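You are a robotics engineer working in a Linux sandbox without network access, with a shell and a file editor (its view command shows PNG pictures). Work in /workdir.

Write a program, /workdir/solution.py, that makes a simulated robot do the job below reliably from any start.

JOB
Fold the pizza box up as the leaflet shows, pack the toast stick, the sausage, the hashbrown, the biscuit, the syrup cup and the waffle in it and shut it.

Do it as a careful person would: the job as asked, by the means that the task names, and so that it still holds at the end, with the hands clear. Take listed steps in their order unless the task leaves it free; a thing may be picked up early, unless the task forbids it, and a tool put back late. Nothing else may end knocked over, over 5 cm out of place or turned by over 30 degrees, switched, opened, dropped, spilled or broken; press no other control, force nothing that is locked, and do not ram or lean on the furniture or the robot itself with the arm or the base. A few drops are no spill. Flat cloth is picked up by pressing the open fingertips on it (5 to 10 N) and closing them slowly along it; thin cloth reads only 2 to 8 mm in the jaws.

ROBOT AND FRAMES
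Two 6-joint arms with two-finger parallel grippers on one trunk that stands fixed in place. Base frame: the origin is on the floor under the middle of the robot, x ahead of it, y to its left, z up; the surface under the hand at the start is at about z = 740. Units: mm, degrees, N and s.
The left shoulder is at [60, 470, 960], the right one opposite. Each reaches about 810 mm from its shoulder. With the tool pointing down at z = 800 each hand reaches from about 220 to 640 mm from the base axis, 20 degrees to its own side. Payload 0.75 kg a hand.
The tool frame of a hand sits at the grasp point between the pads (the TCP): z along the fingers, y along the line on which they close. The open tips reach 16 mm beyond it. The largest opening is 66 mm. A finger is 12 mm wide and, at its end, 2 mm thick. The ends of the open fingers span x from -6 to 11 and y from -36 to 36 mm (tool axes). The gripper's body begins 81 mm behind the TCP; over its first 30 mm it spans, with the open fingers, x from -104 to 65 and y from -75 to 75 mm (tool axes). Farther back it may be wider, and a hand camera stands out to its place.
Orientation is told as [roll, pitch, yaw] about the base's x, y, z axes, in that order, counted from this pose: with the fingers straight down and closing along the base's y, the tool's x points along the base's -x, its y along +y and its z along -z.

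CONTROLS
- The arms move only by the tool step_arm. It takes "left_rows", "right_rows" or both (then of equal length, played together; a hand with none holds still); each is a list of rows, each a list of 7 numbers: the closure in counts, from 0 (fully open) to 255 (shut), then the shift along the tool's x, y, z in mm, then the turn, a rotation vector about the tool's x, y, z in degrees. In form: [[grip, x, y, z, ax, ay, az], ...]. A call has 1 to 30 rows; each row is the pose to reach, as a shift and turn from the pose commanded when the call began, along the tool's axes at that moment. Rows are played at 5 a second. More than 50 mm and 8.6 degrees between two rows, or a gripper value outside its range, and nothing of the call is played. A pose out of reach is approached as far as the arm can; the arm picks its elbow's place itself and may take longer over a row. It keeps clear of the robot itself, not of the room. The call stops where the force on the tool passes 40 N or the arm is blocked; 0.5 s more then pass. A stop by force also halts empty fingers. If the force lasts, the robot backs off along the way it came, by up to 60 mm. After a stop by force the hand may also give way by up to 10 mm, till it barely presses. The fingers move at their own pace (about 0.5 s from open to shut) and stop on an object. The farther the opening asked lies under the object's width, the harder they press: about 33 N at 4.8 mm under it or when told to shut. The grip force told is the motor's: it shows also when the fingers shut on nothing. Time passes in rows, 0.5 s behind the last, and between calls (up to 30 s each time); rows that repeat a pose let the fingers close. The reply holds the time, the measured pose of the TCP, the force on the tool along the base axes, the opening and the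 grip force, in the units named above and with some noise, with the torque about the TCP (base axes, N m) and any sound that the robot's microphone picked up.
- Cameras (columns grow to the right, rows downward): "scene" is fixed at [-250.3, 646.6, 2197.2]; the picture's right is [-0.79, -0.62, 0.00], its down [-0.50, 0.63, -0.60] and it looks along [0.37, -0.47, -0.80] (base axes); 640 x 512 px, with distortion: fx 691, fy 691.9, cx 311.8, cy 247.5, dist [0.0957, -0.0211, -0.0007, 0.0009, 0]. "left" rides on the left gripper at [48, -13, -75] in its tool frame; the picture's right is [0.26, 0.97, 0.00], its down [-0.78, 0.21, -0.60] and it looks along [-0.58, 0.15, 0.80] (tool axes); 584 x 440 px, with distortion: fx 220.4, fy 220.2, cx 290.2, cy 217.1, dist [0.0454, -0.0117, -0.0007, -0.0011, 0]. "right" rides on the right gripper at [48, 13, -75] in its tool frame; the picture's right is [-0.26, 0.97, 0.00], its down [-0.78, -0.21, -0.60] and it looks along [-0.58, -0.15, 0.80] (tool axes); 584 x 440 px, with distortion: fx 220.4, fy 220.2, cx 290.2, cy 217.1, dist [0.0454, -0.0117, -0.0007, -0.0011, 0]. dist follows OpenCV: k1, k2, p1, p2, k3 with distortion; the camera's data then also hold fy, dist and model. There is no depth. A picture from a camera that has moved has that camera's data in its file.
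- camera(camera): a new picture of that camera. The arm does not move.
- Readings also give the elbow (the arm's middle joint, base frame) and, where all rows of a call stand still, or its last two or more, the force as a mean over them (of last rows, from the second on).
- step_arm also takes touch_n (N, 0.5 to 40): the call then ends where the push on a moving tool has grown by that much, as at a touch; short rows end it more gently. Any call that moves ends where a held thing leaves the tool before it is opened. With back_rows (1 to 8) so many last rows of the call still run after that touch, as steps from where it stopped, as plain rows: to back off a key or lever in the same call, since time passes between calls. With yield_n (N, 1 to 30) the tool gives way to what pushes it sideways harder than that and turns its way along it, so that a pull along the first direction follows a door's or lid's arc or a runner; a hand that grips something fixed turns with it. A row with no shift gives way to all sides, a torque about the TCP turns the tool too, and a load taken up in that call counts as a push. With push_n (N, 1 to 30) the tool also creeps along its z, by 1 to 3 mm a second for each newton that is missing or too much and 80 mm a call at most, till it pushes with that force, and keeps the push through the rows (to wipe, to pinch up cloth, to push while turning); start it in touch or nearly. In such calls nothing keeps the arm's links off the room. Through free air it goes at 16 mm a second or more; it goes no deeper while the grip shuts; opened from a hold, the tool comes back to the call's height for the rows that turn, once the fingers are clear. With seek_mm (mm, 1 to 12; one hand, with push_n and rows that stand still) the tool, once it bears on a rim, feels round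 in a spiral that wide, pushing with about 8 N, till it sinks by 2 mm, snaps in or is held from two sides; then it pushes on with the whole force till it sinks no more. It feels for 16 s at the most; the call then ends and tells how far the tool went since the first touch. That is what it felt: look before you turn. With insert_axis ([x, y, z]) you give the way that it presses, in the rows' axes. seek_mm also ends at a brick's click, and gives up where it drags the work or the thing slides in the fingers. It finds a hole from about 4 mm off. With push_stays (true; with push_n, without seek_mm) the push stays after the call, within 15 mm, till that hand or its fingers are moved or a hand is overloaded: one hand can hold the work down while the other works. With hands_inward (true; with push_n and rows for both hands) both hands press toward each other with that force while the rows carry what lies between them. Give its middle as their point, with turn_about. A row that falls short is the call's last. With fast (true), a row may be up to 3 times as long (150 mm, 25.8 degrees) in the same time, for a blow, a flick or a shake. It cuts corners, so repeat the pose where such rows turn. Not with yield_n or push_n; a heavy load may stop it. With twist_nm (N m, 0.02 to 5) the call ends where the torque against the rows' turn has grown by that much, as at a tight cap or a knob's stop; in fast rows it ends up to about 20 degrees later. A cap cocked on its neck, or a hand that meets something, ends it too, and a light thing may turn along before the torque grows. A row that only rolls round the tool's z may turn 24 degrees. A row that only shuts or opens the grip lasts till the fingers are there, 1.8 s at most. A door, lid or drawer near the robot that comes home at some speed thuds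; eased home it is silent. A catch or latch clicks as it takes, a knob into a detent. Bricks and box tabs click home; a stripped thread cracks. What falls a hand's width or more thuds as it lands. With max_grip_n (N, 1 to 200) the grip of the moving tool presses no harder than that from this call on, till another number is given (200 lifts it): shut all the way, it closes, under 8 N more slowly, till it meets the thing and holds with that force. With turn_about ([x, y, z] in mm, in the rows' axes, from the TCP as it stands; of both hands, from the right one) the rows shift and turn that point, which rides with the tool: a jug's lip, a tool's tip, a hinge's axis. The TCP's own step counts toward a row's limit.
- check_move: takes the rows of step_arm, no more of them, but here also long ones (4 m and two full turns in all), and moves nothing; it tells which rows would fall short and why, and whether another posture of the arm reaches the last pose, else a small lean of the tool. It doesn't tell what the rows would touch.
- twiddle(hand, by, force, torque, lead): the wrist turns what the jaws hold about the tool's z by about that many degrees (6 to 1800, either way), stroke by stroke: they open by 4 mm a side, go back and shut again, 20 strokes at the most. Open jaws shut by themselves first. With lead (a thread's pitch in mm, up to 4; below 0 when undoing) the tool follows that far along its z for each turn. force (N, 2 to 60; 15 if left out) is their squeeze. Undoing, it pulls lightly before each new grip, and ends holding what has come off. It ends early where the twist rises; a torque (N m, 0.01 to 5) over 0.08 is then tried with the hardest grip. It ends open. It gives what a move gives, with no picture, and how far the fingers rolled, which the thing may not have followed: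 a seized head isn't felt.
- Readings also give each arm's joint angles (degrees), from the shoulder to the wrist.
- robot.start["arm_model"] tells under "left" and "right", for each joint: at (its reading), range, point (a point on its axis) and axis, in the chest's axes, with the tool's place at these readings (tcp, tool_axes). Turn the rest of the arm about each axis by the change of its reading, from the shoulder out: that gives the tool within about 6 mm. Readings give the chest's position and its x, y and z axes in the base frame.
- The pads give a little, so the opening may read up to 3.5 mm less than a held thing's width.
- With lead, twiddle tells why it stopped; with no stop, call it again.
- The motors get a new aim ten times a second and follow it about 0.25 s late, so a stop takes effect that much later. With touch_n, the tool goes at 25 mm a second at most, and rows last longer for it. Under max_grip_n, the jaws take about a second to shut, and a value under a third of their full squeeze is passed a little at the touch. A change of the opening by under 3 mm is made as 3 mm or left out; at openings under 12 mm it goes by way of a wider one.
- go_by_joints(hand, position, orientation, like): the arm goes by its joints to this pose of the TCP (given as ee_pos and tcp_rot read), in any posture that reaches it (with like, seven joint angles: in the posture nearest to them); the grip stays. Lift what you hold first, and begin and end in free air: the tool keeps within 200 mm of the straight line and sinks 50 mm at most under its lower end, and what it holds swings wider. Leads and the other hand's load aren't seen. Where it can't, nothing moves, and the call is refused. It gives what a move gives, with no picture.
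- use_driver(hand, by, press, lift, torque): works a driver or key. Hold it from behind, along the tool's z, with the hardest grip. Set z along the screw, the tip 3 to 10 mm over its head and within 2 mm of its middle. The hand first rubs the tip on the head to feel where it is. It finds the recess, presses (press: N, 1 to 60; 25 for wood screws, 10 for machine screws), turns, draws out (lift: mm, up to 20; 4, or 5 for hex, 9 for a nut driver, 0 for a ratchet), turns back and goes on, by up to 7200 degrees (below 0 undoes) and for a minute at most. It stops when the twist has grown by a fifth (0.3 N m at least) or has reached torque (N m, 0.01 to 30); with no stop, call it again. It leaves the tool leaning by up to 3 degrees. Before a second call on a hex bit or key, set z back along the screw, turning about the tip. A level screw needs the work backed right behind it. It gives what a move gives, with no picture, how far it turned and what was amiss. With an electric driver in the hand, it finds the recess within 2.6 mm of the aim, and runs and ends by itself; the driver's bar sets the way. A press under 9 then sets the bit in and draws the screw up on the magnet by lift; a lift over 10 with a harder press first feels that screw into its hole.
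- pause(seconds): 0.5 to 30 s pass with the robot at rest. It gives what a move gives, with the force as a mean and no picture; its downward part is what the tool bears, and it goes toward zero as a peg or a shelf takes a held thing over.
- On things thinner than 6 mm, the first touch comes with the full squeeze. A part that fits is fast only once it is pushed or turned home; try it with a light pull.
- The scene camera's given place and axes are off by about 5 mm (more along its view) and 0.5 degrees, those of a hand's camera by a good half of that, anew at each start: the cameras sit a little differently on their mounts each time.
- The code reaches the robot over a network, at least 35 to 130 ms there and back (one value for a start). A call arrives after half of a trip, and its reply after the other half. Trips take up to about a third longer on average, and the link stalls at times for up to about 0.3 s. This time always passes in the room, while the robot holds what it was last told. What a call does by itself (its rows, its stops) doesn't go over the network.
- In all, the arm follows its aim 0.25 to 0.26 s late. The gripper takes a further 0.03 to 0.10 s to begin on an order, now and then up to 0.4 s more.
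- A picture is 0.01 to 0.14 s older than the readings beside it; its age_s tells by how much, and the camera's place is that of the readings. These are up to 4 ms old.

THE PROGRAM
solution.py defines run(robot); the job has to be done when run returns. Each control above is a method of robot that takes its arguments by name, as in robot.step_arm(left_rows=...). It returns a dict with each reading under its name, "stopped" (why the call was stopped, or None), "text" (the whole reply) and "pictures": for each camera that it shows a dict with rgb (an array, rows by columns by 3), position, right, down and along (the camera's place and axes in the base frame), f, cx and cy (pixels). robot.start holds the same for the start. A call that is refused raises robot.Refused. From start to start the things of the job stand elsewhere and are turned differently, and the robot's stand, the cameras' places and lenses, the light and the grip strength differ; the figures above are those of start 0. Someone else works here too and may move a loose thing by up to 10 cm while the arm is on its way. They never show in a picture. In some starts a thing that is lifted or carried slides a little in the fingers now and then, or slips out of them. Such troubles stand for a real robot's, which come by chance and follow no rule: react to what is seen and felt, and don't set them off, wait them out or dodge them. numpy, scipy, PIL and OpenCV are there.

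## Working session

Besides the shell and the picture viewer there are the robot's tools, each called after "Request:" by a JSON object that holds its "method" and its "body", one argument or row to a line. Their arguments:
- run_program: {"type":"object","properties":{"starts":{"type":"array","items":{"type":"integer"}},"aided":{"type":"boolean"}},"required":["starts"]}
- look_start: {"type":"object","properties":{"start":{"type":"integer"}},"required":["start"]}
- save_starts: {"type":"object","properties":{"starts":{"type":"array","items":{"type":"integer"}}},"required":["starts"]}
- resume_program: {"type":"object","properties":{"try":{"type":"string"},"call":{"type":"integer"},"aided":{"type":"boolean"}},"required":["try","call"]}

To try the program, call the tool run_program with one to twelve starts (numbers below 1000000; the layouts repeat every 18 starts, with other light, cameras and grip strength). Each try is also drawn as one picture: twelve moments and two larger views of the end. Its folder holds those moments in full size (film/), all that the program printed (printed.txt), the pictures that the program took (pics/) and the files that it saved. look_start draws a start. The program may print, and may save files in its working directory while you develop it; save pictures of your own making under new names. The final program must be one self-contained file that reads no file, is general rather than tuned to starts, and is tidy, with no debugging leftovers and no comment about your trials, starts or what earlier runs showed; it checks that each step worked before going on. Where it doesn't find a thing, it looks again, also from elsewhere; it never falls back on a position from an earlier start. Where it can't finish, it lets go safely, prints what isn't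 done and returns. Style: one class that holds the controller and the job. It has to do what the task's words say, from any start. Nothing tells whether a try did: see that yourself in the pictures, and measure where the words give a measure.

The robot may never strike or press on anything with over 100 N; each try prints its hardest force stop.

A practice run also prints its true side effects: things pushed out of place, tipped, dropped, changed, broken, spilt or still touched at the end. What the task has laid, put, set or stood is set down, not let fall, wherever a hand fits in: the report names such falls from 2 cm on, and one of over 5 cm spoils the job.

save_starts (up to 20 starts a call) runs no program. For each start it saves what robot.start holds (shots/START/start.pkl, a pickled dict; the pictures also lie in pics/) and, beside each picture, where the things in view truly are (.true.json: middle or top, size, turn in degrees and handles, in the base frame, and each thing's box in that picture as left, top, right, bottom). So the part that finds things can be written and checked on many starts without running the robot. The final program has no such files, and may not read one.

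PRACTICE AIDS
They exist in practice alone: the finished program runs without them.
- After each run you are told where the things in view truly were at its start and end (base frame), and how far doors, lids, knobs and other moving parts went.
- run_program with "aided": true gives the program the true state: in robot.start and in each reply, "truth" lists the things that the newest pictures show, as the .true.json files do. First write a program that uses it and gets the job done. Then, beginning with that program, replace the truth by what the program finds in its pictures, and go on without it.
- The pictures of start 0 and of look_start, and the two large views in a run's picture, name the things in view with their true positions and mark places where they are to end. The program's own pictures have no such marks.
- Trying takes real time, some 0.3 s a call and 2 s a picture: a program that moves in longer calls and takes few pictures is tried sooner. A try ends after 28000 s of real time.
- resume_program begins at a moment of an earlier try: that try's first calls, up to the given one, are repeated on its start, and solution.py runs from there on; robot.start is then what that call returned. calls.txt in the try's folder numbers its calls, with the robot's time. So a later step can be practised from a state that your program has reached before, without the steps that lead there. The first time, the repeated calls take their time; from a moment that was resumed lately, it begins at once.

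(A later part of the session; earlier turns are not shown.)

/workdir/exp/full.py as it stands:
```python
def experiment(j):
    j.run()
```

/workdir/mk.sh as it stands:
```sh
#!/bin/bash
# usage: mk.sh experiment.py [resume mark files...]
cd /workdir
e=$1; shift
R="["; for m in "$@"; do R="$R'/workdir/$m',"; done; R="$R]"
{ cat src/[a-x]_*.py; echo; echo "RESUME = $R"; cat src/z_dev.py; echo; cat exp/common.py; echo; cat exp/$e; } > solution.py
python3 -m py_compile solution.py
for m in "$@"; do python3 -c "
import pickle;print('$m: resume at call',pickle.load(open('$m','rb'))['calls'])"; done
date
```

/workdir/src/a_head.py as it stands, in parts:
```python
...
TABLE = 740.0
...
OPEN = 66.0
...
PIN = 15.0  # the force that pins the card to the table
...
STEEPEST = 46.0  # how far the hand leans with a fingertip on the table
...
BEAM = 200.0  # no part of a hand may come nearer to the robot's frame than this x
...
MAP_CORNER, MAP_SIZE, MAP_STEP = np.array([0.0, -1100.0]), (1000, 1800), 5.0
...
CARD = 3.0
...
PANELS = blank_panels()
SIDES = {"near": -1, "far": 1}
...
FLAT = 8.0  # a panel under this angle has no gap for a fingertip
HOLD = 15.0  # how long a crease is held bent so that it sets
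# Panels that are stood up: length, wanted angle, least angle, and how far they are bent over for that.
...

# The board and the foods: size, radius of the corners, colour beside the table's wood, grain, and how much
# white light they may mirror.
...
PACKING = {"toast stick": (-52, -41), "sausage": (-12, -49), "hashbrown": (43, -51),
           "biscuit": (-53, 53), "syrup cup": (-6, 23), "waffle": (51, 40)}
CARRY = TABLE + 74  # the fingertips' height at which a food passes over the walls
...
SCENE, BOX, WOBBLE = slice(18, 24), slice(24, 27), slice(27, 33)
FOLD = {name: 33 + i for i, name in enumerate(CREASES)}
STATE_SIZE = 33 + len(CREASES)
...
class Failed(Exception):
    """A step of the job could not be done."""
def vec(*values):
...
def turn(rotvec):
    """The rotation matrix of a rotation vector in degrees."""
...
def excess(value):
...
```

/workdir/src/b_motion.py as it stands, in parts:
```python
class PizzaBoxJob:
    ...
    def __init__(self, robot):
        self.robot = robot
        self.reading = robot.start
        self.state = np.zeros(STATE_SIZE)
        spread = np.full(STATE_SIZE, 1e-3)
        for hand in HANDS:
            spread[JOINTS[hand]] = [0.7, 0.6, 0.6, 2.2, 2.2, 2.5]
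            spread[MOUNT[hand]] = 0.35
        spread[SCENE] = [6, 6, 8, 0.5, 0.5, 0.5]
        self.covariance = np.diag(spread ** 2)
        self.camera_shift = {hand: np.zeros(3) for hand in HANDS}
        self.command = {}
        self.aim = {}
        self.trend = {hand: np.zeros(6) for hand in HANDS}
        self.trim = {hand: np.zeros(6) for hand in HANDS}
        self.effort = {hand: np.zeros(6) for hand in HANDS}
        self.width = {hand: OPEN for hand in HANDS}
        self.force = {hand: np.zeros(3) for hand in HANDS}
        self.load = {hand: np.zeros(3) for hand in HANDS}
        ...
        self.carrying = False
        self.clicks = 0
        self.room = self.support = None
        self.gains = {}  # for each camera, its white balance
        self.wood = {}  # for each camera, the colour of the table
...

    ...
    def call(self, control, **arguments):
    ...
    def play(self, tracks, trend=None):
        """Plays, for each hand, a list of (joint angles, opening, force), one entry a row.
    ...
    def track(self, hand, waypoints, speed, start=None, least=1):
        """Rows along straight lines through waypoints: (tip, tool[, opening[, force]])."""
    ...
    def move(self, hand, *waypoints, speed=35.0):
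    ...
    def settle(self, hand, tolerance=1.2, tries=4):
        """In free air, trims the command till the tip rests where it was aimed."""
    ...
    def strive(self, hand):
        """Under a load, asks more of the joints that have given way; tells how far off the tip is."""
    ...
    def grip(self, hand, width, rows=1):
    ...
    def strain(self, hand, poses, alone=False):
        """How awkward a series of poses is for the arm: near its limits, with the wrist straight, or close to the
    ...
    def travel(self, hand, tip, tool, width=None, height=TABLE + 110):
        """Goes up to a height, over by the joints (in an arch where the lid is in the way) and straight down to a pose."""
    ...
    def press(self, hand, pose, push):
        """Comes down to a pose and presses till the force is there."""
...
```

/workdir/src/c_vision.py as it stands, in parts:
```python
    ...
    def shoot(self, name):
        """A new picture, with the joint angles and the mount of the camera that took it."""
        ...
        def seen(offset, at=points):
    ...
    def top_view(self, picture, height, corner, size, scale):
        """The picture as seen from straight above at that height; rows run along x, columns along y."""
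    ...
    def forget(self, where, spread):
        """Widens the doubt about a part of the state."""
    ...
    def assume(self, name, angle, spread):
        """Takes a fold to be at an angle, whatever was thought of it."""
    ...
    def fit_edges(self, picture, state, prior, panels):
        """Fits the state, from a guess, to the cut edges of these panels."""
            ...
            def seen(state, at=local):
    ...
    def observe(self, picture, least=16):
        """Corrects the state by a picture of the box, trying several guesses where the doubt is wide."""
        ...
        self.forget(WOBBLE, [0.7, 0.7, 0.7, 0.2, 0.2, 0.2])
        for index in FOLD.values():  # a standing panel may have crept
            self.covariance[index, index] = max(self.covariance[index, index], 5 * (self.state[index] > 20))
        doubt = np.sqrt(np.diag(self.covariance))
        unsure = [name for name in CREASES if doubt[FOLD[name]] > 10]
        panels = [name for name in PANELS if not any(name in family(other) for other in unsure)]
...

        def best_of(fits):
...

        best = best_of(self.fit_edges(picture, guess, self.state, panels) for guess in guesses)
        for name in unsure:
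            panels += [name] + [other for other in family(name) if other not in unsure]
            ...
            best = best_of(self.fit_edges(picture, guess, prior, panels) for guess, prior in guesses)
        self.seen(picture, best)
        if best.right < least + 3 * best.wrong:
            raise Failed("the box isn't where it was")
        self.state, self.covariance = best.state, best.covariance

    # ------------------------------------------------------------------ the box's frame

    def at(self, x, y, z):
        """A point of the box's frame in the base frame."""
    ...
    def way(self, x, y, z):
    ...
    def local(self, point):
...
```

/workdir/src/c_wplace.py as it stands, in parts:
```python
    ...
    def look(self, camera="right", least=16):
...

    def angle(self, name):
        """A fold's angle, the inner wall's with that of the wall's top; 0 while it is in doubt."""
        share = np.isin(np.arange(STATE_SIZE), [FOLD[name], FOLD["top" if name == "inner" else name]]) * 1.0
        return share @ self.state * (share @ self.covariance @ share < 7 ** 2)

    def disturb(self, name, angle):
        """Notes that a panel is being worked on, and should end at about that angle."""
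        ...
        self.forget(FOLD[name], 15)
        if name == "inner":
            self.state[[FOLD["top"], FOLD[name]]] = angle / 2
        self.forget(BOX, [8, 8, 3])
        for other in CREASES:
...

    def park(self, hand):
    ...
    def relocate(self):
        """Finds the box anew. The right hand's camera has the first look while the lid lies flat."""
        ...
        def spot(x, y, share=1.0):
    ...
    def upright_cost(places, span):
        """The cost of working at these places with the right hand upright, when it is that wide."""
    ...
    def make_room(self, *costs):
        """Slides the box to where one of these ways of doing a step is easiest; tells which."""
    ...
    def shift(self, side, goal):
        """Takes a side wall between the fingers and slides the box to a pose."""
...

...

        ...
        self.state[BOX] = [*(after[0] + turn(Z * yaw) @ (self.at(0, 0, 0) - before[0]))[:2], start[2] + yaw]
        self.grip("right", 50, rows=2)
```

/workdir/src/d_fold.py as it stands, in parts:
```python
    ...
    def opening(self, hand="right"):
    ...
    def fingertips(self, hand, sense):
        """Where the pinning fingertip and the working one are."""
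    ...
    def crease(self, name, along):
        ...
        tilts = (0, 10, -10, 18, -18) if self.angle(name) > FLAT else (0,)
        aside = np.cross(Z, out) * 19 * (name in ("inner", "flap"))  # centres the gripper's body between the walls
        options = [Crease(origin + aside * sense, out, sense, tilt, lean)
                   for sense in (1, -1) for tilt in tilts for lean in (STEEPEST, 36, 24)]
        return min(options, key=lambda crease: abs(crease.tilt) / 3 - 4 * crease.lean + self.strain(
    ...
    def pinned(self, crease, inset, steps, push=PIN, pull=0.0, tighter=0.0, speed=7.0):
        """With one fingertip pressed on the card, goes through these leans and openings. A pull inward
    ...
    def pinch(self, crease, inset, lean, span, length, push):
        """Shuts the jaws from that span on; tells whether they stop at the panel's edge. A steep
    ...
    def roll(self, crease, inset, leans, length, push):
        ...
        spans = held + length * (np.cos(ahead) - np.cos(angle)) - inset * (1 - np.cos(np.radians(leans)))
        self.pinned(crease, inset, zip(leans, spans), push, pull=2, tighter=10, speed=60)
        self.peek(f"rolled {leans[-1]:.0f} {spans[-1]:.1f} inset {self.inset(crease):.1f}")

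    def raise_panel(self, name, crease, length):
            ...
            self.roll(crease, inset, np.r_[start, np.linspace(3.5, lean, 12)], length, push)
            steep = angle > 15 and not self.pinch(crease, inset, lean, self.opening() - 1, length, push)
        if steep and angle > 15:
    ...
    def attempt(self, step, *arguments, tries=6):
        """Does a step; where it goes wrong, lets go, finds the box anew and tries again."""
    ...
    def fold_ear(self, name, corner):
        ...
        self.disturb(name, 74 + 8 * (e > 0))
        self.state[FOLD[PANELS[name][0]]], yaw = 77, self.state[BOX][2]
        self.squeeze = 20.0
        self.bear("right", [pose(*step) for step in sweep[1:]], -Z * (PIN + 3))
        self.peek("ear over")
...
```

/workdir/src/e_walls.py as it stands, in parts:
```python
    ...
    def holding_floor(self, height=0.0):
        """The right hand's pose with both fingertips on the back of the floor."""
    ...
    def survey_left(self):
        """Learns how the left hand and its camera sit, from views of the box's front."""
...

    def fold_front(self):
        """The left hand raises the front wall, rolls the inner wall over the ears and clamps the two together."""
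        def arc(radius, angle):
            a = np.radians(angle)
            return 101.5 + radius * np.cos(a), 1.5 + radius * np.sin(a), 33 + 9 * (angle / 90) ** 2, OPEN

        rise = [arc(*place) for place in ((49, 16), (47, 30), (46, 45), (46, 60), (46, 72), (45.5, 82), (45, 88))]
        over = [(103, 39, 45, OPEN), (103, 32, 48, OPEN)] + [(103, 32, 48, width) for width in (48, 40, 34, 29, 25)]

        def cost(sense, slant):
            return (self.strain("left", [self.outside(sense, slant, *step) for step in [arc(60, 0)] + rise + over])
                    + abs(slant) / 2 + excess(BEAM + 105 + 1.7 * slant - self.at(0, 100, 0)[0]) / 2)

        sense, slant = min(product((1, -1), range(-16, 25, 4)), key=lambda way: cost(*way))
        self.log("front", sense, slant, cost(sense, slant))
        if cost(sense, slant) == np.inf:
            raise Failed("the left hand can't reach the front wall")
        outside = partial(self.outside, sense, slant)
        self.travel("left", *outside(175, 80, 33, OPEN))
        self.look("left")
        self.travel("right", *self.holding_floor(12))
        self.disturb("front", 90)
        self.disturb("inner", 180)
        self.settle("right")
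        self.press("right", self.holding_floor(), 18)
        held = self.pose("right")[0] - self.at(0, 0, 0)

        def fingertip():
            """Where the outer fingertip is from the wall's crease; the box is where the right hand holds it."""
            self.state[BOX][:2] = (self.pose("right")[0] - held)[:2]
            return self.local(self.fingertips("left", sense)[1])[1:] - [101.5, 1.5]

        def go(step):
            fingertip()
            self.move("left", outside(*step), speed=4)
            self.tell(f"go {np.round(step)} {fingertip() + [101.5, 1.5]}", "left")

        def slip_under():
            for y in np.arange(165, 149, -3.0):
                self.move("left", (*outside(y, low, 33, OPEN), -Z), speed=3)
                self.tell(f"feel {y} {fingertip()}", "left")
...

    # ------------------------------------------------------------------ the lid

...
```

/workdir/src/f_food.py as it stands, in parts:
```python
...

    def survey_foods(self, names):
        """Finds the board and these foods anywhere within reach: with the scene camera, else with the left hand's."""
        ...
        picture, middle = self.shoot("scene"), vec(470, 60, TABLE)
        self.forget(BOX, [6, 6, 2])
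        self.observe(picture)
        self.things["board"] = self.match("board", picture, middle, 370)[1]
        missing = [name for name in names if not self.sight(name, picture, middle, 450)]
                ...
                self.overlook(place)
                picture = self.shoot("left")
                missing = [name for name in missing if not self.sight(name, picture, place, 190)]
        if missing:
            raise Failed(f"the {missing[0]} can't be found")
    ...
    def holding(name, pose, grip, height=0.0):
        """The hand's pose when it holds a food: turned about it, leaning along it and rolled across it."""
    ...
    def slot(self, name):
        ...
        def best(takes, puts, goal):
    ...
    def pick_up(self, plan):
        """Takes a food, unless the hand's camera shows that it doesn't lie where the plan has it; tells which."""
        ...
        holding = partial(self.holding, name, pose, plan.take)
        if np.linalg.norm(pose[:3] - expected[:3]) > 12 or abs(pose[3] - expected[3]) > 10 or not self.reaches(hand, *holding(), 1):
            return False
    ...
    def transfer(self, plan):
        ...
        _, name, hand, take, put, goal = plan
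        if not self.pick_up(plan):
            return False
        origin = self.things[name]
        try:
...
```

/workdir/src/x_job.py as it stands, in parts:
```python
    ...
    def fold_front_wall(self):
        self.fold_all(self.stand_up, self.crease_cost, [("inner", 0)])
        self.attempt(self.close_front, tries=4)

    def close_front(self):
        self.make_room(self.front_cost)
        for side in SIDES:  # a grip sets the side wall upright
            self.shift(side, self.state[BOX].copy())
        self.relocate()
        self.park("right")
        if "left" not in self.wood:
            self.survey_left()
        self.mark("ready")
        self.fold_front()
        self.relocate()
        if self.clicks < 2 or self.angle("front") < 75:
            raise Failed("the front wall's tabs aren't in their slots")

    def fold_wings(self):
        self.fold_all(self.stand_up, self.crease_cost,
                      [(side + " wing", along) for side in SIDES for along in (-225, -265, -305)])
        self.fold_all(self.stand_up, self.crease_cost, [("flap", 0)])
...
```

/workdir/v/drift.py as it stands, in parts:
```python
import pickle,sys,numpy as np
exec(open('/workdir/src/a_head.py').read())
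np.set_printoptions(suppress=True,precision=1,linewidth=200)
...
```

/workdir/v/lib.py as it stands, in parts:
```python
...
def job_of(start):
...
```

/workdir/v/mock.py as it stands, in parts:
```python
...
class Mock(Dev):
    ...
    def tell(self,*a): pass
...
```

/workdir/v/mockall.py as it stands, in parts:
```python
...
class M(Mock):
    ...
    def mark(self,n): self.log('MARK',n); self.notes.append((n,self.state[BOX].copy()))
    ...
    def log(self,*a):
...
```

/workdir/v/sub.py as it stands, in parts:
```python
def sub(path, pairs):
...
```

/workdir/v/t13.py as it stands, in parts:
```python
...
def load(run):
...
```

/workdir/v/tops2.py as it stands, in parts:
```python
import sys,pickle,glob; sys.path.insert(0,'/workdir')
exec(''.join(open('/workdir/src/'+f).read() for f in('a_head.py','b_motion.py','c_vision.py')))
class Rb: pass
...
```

```bash
cd /workdir; cp -r src src_old13; cat > /tmp/ed1.py <<'E'
exec(open('/workdir/v/sub.py').read())
sub('a_head.py',[('''HOLD = 15.0  # how long''','''FIXED = 1e-3  # the doubt about a fold that can't move
HOLD = 15.0  # how long'''),
('''# The board and the foods: size''','''# The folds of the tray once its front wall is latched.
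TRAY = {"front": 90, "top": 83, "inner": 97, "near": 89, "far": 89, "near front ear": 90, "far front ear": 90}

# The board and the foods: size'''),
('spread = np.full(STATE_SIZE, 1e-3)','spread = np.full(STATE_SIZE, FIXED)'),
('''        self.clicks = 0
''','''        self.clicks = 0
        self.squared = set()  # the side walls that a grip has set upright
''')])
sub('c_vision.py',[('''        for index in FOLD.values():  # a standing panel may have crept
            self.covariance[index, index] = max(self.covariance[index, index], 5 * (self.state[index] > 20))
''','''        for index in FOLD.values():  # a standing panel may have crept
            if self.state[index] > 20 and self.covariance[index, index] > FIXED:
                self.covariance[index, index] = max(self.covariance[index, index], 5)
'''),
('''        best = best_of(self.fit_edges(picture, guess, self.state, panels) for guess in guesses)
        for name in unsure:''','''        best = known = best_of(self.fit_edges(picture, guess, self.state, panels) for guess in guesses)
        for name in unsure:'''),
('''        self.seen(picture, best)
        if best.right < least + 3 * best.wrong:
            raise Failed("the box isn't where it was")
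        self.state, self.covariance = best.state, best.covariance
''','''        self.seen(picture, best)
        for fit in (best, known):
            if fit.right >= least + 3 * fit.wrong:
                self.state, self.covariance = fit.state, fit.covariance
                return
        raise Failed("the box isn't where it was")
''')])
sub('c_wplace.py',[(('    def angle(self, name):','    def disturb('),'''    def angle(self, name):
        """A fold's angle; 0 while it is in doubt."""
        return self.state[FOLD[name]] * (self.covariance[FOLD[name], FOLD[name]] < 7 ** 2)

'''),
('''        if name == "inner":
            self.state[[FOLD["top"], FOLD[name]]] = angle / 2
''',''),
('''        self.grip("right", 50, rows=2)
''','''        self.grip("right", 50, rows=2)
        self.squared.add(side)
        if self.angle(side) < 86:
            self.assume(side, 86, 2)
''')])
sub('d_fold.py',[('''        aside = np.cross(Z, out) * 19 * (name in ("inner", "flap"))  # centres the gripper's body between the walls
''','''        walled = name in ("inner", "flap")  # the gripper's body leans over the side walls or the wings
        aside = np.cross(Z, out) * 19 * walled
'''),
('for lean in (STEEPEST, 36, 24)]','for lean in ((34, 24) if walled else (STEEPEST, 36, 24))]'),
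('''        self.pinned(crease, inset, zip(leans, spans), push, pull=2, tighter=10, speed=60)
''','''        steps = list(zip(leans, spans))
        for part, force in ((steps[:-9], push), (steps[-9:-5], PIN + 3), (steps[-5:], PIN + 1)):
            self.pinned(crease, inset, part, min(push, force), pull=2, tighter=10, speed=60)
'''),
('''            steep = angle > 15 and not self.pinch(crease, inset, lean, self.opening() - 1, length, push)''',
'''            steep = angle > 15 and not self.pinch(crease, inset, lean, self.opening() - 1, length, PIN)'''),
('''        self.state[FOLD[PANELS[name][0]]], yaw = 77, self.state[BOX][2]
''','''        self.state[FOLD[PANELS[name][0]]], yaw = 77, self.state[BOX][2]
        self.squared.discard(PANELS[name][0])
''')])
sub('e_walls.py',[(('    def fold_front(self):','    # ------------------------------------------------------------------ the lid'),'''    def fold_front(self):
        """The left hand raises the front wall and rolls the inner wall over the ears, while the right one holds the floor."""
        raised = self.state[FOLD["front"]] > 25

        def arc(radius, angle):
            a = np.radians(angle)
            return 101.5 + radius * np.cos(a), 1.5 + radius * np.sin(a), np.interp(angle, [15, 85], [33 + 21 * raised, 54]), OPEN

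        rise = [arc(*place) for place in ((49, 16), (47, 30), (45, 45), (43, 60), (41, 72), (39, 82), (37, 88))]
        over = [(35, 54, OPEN), (33, 52, 54), (32, 50, 45), (31, 48, 38), (30, 48, 32), (30, 48, 26), (30, 48, 21)]

        def cost(sense, slant):
            steps = [arc(60, 0)] + rise + [(103, *step) for step in over]
            return (self.strain("left", [self.outside(sense, slant, *step) for step in steps])
                    + abs(slant) / 2 + excess(BEAM + 105 + 1.7 * slant - self.at(0, 100, 0)[0]) / 2)

        sense, slant = min(product((1, -1), range(-16, 25, 4)), key=lambda way: cost(*way))
        self.log("front", sense, slant, cost(sense, slant))
        if cost(sense, slant) == np.inf:
            raise Failed("the left hand can't reach the front wall")
        outside = partial(self.outside, sense, slant)
        self.travel("left", *outside(175, 80 + 25 * raised, 33, OPEN))
        with suppress(Failed):
            self.look("left")
        self.travel("right", *self.holding_floor(12))
        self.settle("right")
        self.press("right", self.holding_floor(), 18)
        held = self.pose("right")[0] - self.at(0, 0, 0)

        def fingertip():
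            """The outer fingertip's y and z; the box is where the right hand holds it."""
            self.state[BOX][:2] = (self.pose("right")[0] - held)[:2]
            return self.local(self.fingertips("left", sense)[1])[1:]

        def go(step, inward=0.0, down=0.0, speed=4):
            fingertip()
            self.move("left", (*outside(*step), self.way(0, -inward, -down)), speed=speed)
            self.tell(f"go {np.round(step)} {fingertip()}", "left")

        self.move("left", outside(190, 60, *rise[0][2:]), outside(178, 12, *rise[0][2:]), speed=14)
        self.settle("left")
        if not raised:
            self.slip_under(outside, fingertip)
        self.assume("front", 50, 12)
        for step in rise:
            go(step)
            self.strive("left")
        self.effort["left"][:] = 0
        for y in (101, 98, 95, 92):
            go((y, *rise[-1][1:]), 5)
            if vec(*self.reading["left_contact_force"]) @ self.way(0, 1, 0) > 8:
                break
        wall = fingertip()[0]
        self.assume("top", 25, 9)
        self.squeeze, down = 12.0, 0.0
        for step in over:
            go((wall, *step), 5, down, speed=2)
            down = np.clip(down + fingertip()[1] - step[0] + 1, 0, 10)
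            if self.opening("left") > step[2] + 5:
                break
        if self.opening("left") > 42:
            raise Failed("the inner wall doesn't roll over")
        self.latch_front(outside, sense)

    def slip_under(self, outside, fingertip):
        """Brings the outer fingertip under the front wall. A wall that lies flat is first lifted by its edge."""
        def arc(radius, angle):
            return outside(101.5 + radius * np.cos(np.radians(angle)), 1.5 + radius * np.sin(np.radians(angle)), 33, OPEN)

        self.press("left", outside(171, 1.2, 33, OPEN), 7)
        low = fingertip()[1] + 0.5
        for _ in range(4):
            self.move("left", outside(169, low + 0.5, 33, OPEN), speed=4)
            for y in np.arange(165, 149, -3.0):
                self.move("left", (*outside(y, low, 33, OPEN), -Z), speed=3)
                self.tell(f"feel {y} {fingertip()}", "left")
                if fingertip()[0] > y + 3.5:
                    break
            else:
                return
            for angles in ((0, 2, 4, 7), (10, 14, 18), (23, 28, 33), (38, 43, 48)):
                radius = np.linalg.norm(fingertip() - [101.5, 1.5])
                self.move("left", *[(*arc(radius, a), turn(self.way(a, 0, 0)) @ self.way(0, -7, 2)) for a in angles], speed=5)
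                self.tell(f"lift {fingertip()}", "left")
            self.move("left", arc(64, 35), arc(68, 20), arc(69, 6), speed=6)
        raise Failed("the front wall doesn't come up")

    def latch_front(self, outside, sense):
        """The right hand pushes the inner wall's foot to the slots; the left one presses it down till its tabs click.

        The left jaws keep their width: a squeeze would tip the box over.
        """
        pushing = partial(self.pushing, -X, 0, lean=42, width=44.0)
        clamp = (*self.pose("left"), self.opening("left") - 1.5)
        y, z = self.local(self.fingertips("left", sense)[1])[1:]

        def push(foot, outward, down):
            self.play({"right": self.track("right", [(*pushing(*foot), self.way(0, outward, -outward / 3))], 4, least=3),
                       "left": self.track("left", [(*clamp, self.way(0, -2 - 0.7 * outward, -down))], 4, least=3)})
            self.tell(f"push {foot} {outward}"); self.tell(f"press {down} {self.local(self.fingertips('left', sense)[1])[1:]}", "left")

        self.squeeze, self.clicks = 200.0, 0
        self.move("left", (*clamp, self.way(0, -3, -10)))
        self.mark("clamped")
        self.move("right", self.holding_floor(4), speed=3)
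        self.move("right", self.holding_floor(55), pushing(54, 56), speed=14)
        self.settle("right")
        for foot, outward in (((58, 39), 0), ((66, 30), 1), ((75, 23), 5), ((83, 19), 7)):
            push(foot, outward, 12)
        for outward in (8, 11, 14):
            for down in range(12, 46, 3):
                push((91, 17), outward, down)
                if np.linalg.norm(self.reading["left_contact_force"]) > 32:
                    break
            self.call("pause", seconds=4)
            push((91, 17), outward, 8)
            if self.clicks:
                break
        push((76, 22), 0, 4)
        self.move("right", pushing(26, 62), speed=14)
        self.move("left", outside(y + 2, z + 1, 48, clamp[2] + 9), outside(y + 5, z + 1, 48, clamp[2] + 20), speed=1.5)
        self.tell("loose", "left")
        self.move("left", outside(135, 75, 45, 55), speed=12)
        if not self.clicks:
            raise Failed("the front wall's tabs aren't in their slots")

''')])
sub('x_job.py',[(('    def close_front(self):','    def fold_wings('),'''    def close_front(self):
        for side, s in SIDES.items():
            if side not in self.squared:
                self.make_room(lambda spot: self.upright_cost(spot(s * 99, -30), 90))
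            if side not in self.squared:
                self.shift(side, self.state[BOX].copy())
                self.relocate()
        self.make_room(self.front_cost)
        self.park("right")
        if "left" not in self.wood:
            self.survey_left()
        self.mark("ready")
        self.fold_front()
        for name, angle in TRAY.items():
            self.assume(name, angle, FIXED)

'''),
('''        self.attempt(self.close_front, tries=4)
''','''        self.attempt(self.close_front, tries=5)
        self.attempt(self.relocate, tries=2)
''')])
sub('f_food.py',[('''    def survey_foods(self, names):''','''    def sight_tray(self, picture):
        """Finds the box as this picture's camera sees it; the foods in it go along."""
        inside = {name: (self.local(pose[:3]), pose[3] - self.state[BOX][2])
                  for name, pose in self.things.items() if name in PACKING and pose[2] == TABLE + CARD}
        self.forget(BOX, [6, 6, 2])
        self.observe(picture, least=30)
        self.things.update({name: vec(*self.at(*place), yaw + self.state[BOX][2]) for name, (place, yaw) in inside.items()})

    def survey_foods(self, names):'''),
('''        self.forget(BOX, [6, 6, 2])
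        self.observe(picture)
        self.things["board"]''','''        self.sight_tray(picture)
        self.things["board"]'''),
('> 12 or abs(pose[3] - expected[3]) > 10 or','> 28 or abs(pose[3] - expected[3]) > 14 or'),
('''        if not self.pick_up(plan):
            return False
''','''        if np.array_equal(goal, self.slot(name)):
            tip, tool = self.holding(name, goal, put)
            self.travel(hand, vec(*tip[:2], CARRY + 25), tool, OPEN, height=CARRY + 25)
            with suppress(Failed):
                self.sight_tray(self.shoot(hand))
            goal = self.slot(name)
        if not self.pick_up(plan):
            return False
'''),
('''                picture = self.shoot("left")
                for name in PACKING:''','''                picture = self.shoot("left")
                self.sight_tray(picture)
                for name in PACKING:''')])
E
python3 /tmp/ed1.py; cat v/sub.py; cat v/mockall.py | head -80
```

```text
def sub(path, pairs):
    path='/workdir/src/'+path
    s=open(path).read()
    for a,b in pairs:
        if isinstance(a,tuple):
            i=s.index(a[0]); k=s.index(a[1],i) if a[1] else len(s); s=s[:i]+b+s[k:]
        else:
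            assert s.count(a)==1,(path,a,s.count(a)); s=s.replace(a,b)
    open(path,'w').write(s)
"""Dry run of the whole job on the saved layouts. usage: mockall.py '[layouts]'"""
import sys,os,types,pickle,random,io,contextlib
os.makedirs('/tmp/mock',exist_ok=True)
src=open('/workdir/v/mock.py').read()
exec(open('/workdir/v/g5.py').read().split("if __name__")[0]); layout_=layout
LAY={k:layout(k) for k in eval(sys.argv[1])}
os.chdir('/tmp/mock')
exec(open('/workdir/solution.py').read())
exec(src[src.index('class Mock'):src.index('m=pickle.load')])
class M(Mock):
    def survey_right(self): pass
    def mark(self,n): self.log('MARK',n); self.notes.append((n,self.state[BOX].copy()))
    def latch_front(self,*a): self.clicks=2; super().latch_front(*a)
    def sight(self,*a): return True
    def pack(self): pickle.dump(self.state,open(f'state{k}.pkl','wb')) if len(sys.argv)>2 else super().pack()
    def shift(self,*a): self.shifts+=1; super().shift(*a)
    def match(self,name,*a): return 0.5,self.things[name].copy()
    def log(self,*a):
        super().log(*a)
        if a[0] in('front','pin tray','wing','shut','RETRY','plan'): self.out.append(a)
for k,l in LAY.items():
    random.seed(k)
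    st=pickle.load(open(f'/workdir/shots/{k}/start.pkl','rb'))
    j=M(types.SimpleNamespace(start=st,Refused=KeyboardInterrupt)); j.logfile=open(f'log{k}.txt','w',buffering=1); j.notes=[]; j.out=[]; j.shifts=0
    j.state,j.room,j.support,j.things=l.state,l.room,l.support,l.things; j.truth={}
    for h in HANDS: j.anchor(h)
    j.play({h:j.track(h,[(PARKED[h],DOWN)],45) for h in HANDS})
    try: j.run()
    except Exception: print(traceback.format_exc()[-300:])
    def d(n,y):
        b=dict(j.notes).get(n)
        return '-' if b is None else f"{b.astype(int)} {np.linalg.norm(b[:2]+turn(Z*b[2])[:2,1]*y-SHOULDER['left'][:2]):.0f}"
    print(k,'t',int(j.reading['time_s']),'shifts',j.shifts,'front',d('ready',101),'back',d('stage7',101),
          *[f"{a[0]}:{' '.join(str(round(x)) if isinstance(x,float) and x<1e9 else str(x) for x in a[1:])}" for a in j.out if a[0] in ('shut','RETRY')][:3],'|',*[f"{a[2][:2]}{a[3][0].upper()}{a[1]}" for a in j.out if a[0]=='plan'],flush=True)Traceback (most recent call last):
  File "/tmp/ed1.py", line 2, in <module>
    sub('a_head.py',[('''HOLD = 15.0  # how long''','''FIXED = 1e-3  # the doubt about a fold that can't move
    ~~~^^^^^^^^^^^^^^^^^^^^^^^^^^^^^^^^^^^^^^^^^^^^^^^^^^^^^^^^^^^^^^^^^^^^^^^^^^^^^^^^^^^^^^^^^^^^^^^^^^^^^^
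    HOLD = 15.0  # how long'''),
    ^^^^^^^^^^^^^^^^^^^^^^^^^^^^
    ...<7 lines>...
            self.squared = set()  # the side walls that a grip has set upright
            ^^^^^^^^^^^^^^^^^^^^^^^^^^^^^^^^^^^^^^^^^^^^^^^^^^^^^^^^^^^^^^^^^^
    ''')])
    ^^^^^^
  File "<string>", line 8, in sub
AssertionError: ('/workdir/src/a_head.py', 'spread = np.full(STATE_SIZE, 1e-3)', 0)
```

```bash
cd /workdir; python3 - <<'E'
s=open('/tmp/ed1.py').read()
s=s.replace("""# The board and the foods: size'''),
('spread = np.full""","""# The board and the foods: size''')])
sub('b_motion.py',[('spread = np.full""")
open('/tmp/ed1.py','w').write(s)
E
python3 /tmp/ed1.py && ./mk.sh full.py && cat v/mock.py | head -60
```

```text
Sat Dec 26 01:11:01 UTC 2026
"""Dry run of solution.py: ideal arms, no pictures. usage: mock.py mark.pkl [seed]"""
import sys,os,types,pickle,random
os.makedirs('/tmp/mock',exist_ok=True)
mark=os.path.abspath(sys.argv[1]); os.chdir('/tmp/mock')
random.seed(int(sys.argv[2]) if len(sys.argv)>2 else 0)
exec(open('/workdir/solution.py').read())
class Mock(Dev):
    def call(self, control, **a):
        r=dict(self.reading,stopped=None,text=''); self.calls+=1
        for h in HANDS:
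            if control=='step_arm' and h+'_rows' in a:
                rows=a[h+'_rows']; assert 1<=len(rows)<=30
                r['time_s']+=0.2*len(rows)+0.5
                q=self.aim[h]-self.state[JOINTS[h]]; tip,tool=forward(h,q)
                r[h+'_ee_pos']=list(tip-tool@TIP); r[h+'_tcp_rot']=list(to_rpy(tool)); r[h+'_joint angles']=list(np.insert(q,2,0))
                r[h+'_contact_force']=list(-self.force[h])
                w=OPEN*(1-rows[-1][0]/255)
                r[h+'_width']=min(OPEN,max(w+(9 if 28<w<58 and random.random()<0.9 else 0),2.5))
        if control=='pause': r['time_s']+=a['seconds']
        self.reading=r; return r
    def look(self,camera='right',least=0): self.covariance=np.diag(np.minimum(np.diag(self.covariance),1))
    def peek(self,*a): pass
    def tell(self,*a): pass
    def angles(self): return {}
    def snap(self,*a): pass
    def get_ready(self): pass
    def sync(self,*a): pass
    def survey_left(self): pass
    def shoot(self,name): return dict(name=name)
    def observe(self,p,*a): self.look()
    def spotted(self,*a): pass
    def match(self,name,picture,near,span):
        if name not in self.things:
            t=self.truth[name.replace('board','serving board')]; self.things[name]=vec(*t['centre'][:2],t['foot_top_z'][0],t['yaw'])
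        return 0.5,self.things[name].copy()
    def sight(self,name,picture,near,span):
        self.match(name,picture,near,span); return True
    def grip(self,hand,width,rows=1):
        super().grip(hand,width,rows)
        if self.squeeze==4 and width==0: self.reading[hand+'_width']=self.food_width
    def pick_up(self,plan):
        self.food_width=THINGS[plan.name].size[1]; return super().pick_up(plan)
m=pickle.load(open(mark,'rb'))
j=Mock(types.SimpleNamespace(start=m['reading']),[mark])
try: experiment(j)
except Exception: print(traceback.format_exc()[-900:])
print('calls',j.calls,'time',round(j.reading['time_s']))
```

```bash
cd /workdir; python3 - <<'E'
s=open('v/mock.py').read()
s=s.replace("if 28<w<58 and random","if h=='right' and 28<w<58 and random")
s=s.replace("        self.reading=r; return r","        self.clicks+=self.force['left'][2]<-25\n        self.reading=r; return r")
s=s.replace("def observe(self,p,*a)","def observe(self,p,*a,**k)")
open('v/mock.py','w').write(s)
s=open('v/mockall.py').read()
s=s.replace("    def latch_front(self,*a): self.clicks=2; super().latch_front(*a)\n","")
s=s.replace("if a[0] in ('shut','RETRY')]","if a[0] in ('front','RETRY')]")
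open('v/mockall.py','w').write(s)
E
(python3 v/mockall.py '[0,1,2,3,4,5,6,7,8]' x > /tmp/m1.txt 2>&1 &  python3 v/mockall.py '[9,10,11,12,13,14,15,16,17]' x > /tmp/m2.txt 2>&1; wait); grep -v '^The box is' /tmp/m1.txt /tmp/m2.txt | cut -c12-200
```

```text
:0 t 941 shifts 5 front [ 305 -239   -3] 658 back [ 327 -211   32] 633 front:1 0 7 |
:1 t 980 shifts 8 front [345 -91   3] 540 back [394 -43   3] 528 front:1 0 0 |
:2 t 976 shifts 8 front [ 378 -190  -27] 676 back [ 378 -166    2] 620 front:1 20 22 |
:3 t 979 shifts 8 front [ 313 -176    0] 602 back [ 387 -113    6] 577 front:1 0 0 |
:4 t 981 shifts 7 front [ 342 -154    0] 595 back [ 390 -118    5] 584 front:1 0 0 |
:5 t 938 shifts 5 front [ 425 -226    8] 692 back [ 351 -150   27] 584 front:1 0 13 |
:6 t 979 shifts 8 front [ 407 -198    3] 662 back [ 394 -111    3] 583 front:1 0 8 |
:7 t 947 shifts 6 front [ 338 -177  -12] 625 back [ 364 -145   -5] 604 front:1 0 6 |
:8 t 976 shifts 7 front [ 300 -302   -2] 716 back [ 312 -266   15] 678 front:1 8 29 |
:Stopped because the left hand can't reach the front wall. Not done: folding the front wall, folding the wings and the flap, raising the back wall and the lid, packing the foods, shutting t
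:9 t 391 shifts 3 front [ 443 -293    0] 766 back - front:1 -16 inf RETRY:close_front the left hand can't reach the front wall front:1 -16 inf |
:10 t 961 shifts 7 front [ 315 -154  -12] 594 back [ 413 -139   11] 610 front:1 0 0 |
:11 t 999 shifts 9 front [ 351 -225   -2] 664 back [ 387 -128    3] 593 front:1 0 9 |
:12 t 995 shifts 7 front [ 332 -145    3] 580 back [ 368 -169   21] 609 front:1 0 0 |
:13 t 979 shifts 7 front [ 377 -240    0] 688 back [ 400 -160    0] 630 front:1 0 14 |
:14 t 980 shifts 7 front [ 345 -215    0] 650 back [ 371 -159   24] 601 front:1 0 6 |
:15 t 975 shifts 8 front [ 299 -270   -2] 685 back [ 323 -222   33] 643 front:1 0 12 |
:16 t 952 shifts 6 front [ 329 -130   -2] 570 back [ 329 -178   33] 603 front:1 0 0 |
:17 t 1000 shifts 9 front [ 336 -192    6] 622 back [ 444 -156   -5] 658 front:1 0 2 |
```

```bash
cd /workdir; cat v/t12.py; grep -E 'place|MARK' /tmp/mock/log9.txt | cut -c1-100 | tail -14; ls shots/9/pics
```

```text
exec(open('/workdir/v/lib.py').read())
tiles=[]
for d in sorted(glob.glob('/workdir/runs/074_start*')):
    pic=pickle.load(open(sorted(glob.glob(d+'/shot*.pkl'))[0],'rb'))[0]
    j=job_of({}); j.seen=lambda *a:None
    j.find_blank(pic); j.learn_colours([pic]); j.observe(pic); j.map_table([pic])
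    v=j.top_view(pic,TABLE,MAP_CORNER,MAP_SIZE,MAP_STEP/1.25)[...,::-1].copy()
    r=cv2.resize(np.float32(j.room),None,fx=1.25,fy=1.25)
    v[np.abs(r)<3]=(0,255,0)
    v=v[::-1,::-1].copy(); cv2.putText(v,d[-3:],(5,20),0,0.7,(255,255,255)); tiles.append(v)
cv2.imwrite('v/a.png',np.vstack([np.hstack(tiles[i:i+3]) for i in (0,3,6,9)]))
[101 264s] place [0. 0. 0.] 13 13 now 13 room 18
[130 329s] MARK inner
[130 329s] place [0. 0. 0.] 0 0 now 0 room 18
[135 342s] place [ 12. 180. -12.] 289 241 now 618 room 10
[140 357s] place [0. 0. 0.] 241 241 now 241 room 10
[141 361s] MARK ready
[142 365s] place [0. 0. 0.] 241 241 now 241 room 10
[143 368s] MARK ready
[144 372s] place [0. 0. 0.] 241 241 now 241 room 10
[145 376s] MARK ready
[146 380s] place [0. 0. 0.] 241 241 now 241 room 10
[147 384s] MARK ready
[148 388s] place [0. 0. 0.] 241 241 now 241 room 10
[149 392s] MARK ready
000_left.json
000_left.png
000_left.true.json
000_right.json
000_right.png
000_right.true.json
000_scene.json
000_scene.png
000_scene.true.json
```

```bash
cd /workdir; cat > v/t14.py <<'E'
exec(open('/workdir/v/lib.py').read())
tiles=[]
for d in sys.argv[1:]:
    m=pickle.load(open(f'/workdir/runs/{d}/mark_stage1.pkl','rb'))
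    pic=pickle.load(open(sorted(glob.glob(f'/workdir/runs/{d}/shot*.pkl'))[0],'rb'))[0]
    j=job_of({}); j.__dict__.update(m)
    v=j.top_view(pic,TABLE,MAP_CORNER,MAP_SIZE,MAP_STEP/2.5)[...,::-1].copy()
    r=cv2.resize(np.float32(j.room),None,fx=2.5,fy=2.5); s=cv2.resize(np.float32(j.support),None,fx=2.5,fy=2.5)
    v[np.abs(s)<2]=(255,0,0); v[np.abs(r)<2]=(0,255,0)
    for x in range(0,1000,100):
        for y in range(-1000,700,100): cv2.circle(v,(int((y+1100)/2),int(x/2)),3 if y else 5,(255,255,255) if x!=400 else (0,0,255),-1)
    tiles.append(v[::-1,::-1].copy())
cv2.imwrite('v/a.png',np.vstack(tiles))
E
sed -i '1s/^/import sys\n/' v/t14.py; python3 v/t14.py 076_start207 076_start206; grep -E 'place|MARK|RETRY' runs/076_start207/log.txt | cut -c1-100 | tail -14
```

```text
[164 370s] place [ -24. -180.   36.] 30 5 now 47 room 22
[170 391s] place [0. 0. 0.] 5 5 now 5 room 21
[208 465s] MARK inner call 208
[208 465s] place [-96. 240. -24.] 86 60 now 683 room 57
[214 485s] place [0. 0. 0.] 72 72 now 72 room 62
[217 493s] RETRY close_front the arm stopped short: out of reach
[221 500s] place [ 0. 36.  0.] 66 48 now 72 room 26
[227 516s] place [0. 0. 0.] 49 49 now 49 room 24
[230 524s] RETRY close_front the arm stopped short: out of reach
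[234 531s] place [0. 0. 0.] 49 49 now 49 room 24
[237 540s] RETRY close_front the arm stopped short: out of reach
[241 546s] place [0. 0. 0.] 49 49 now 49 room 24
[244 554s] RETRY close_front the arm stopped short: out of reach
[248 562s] MARK end call 248
```

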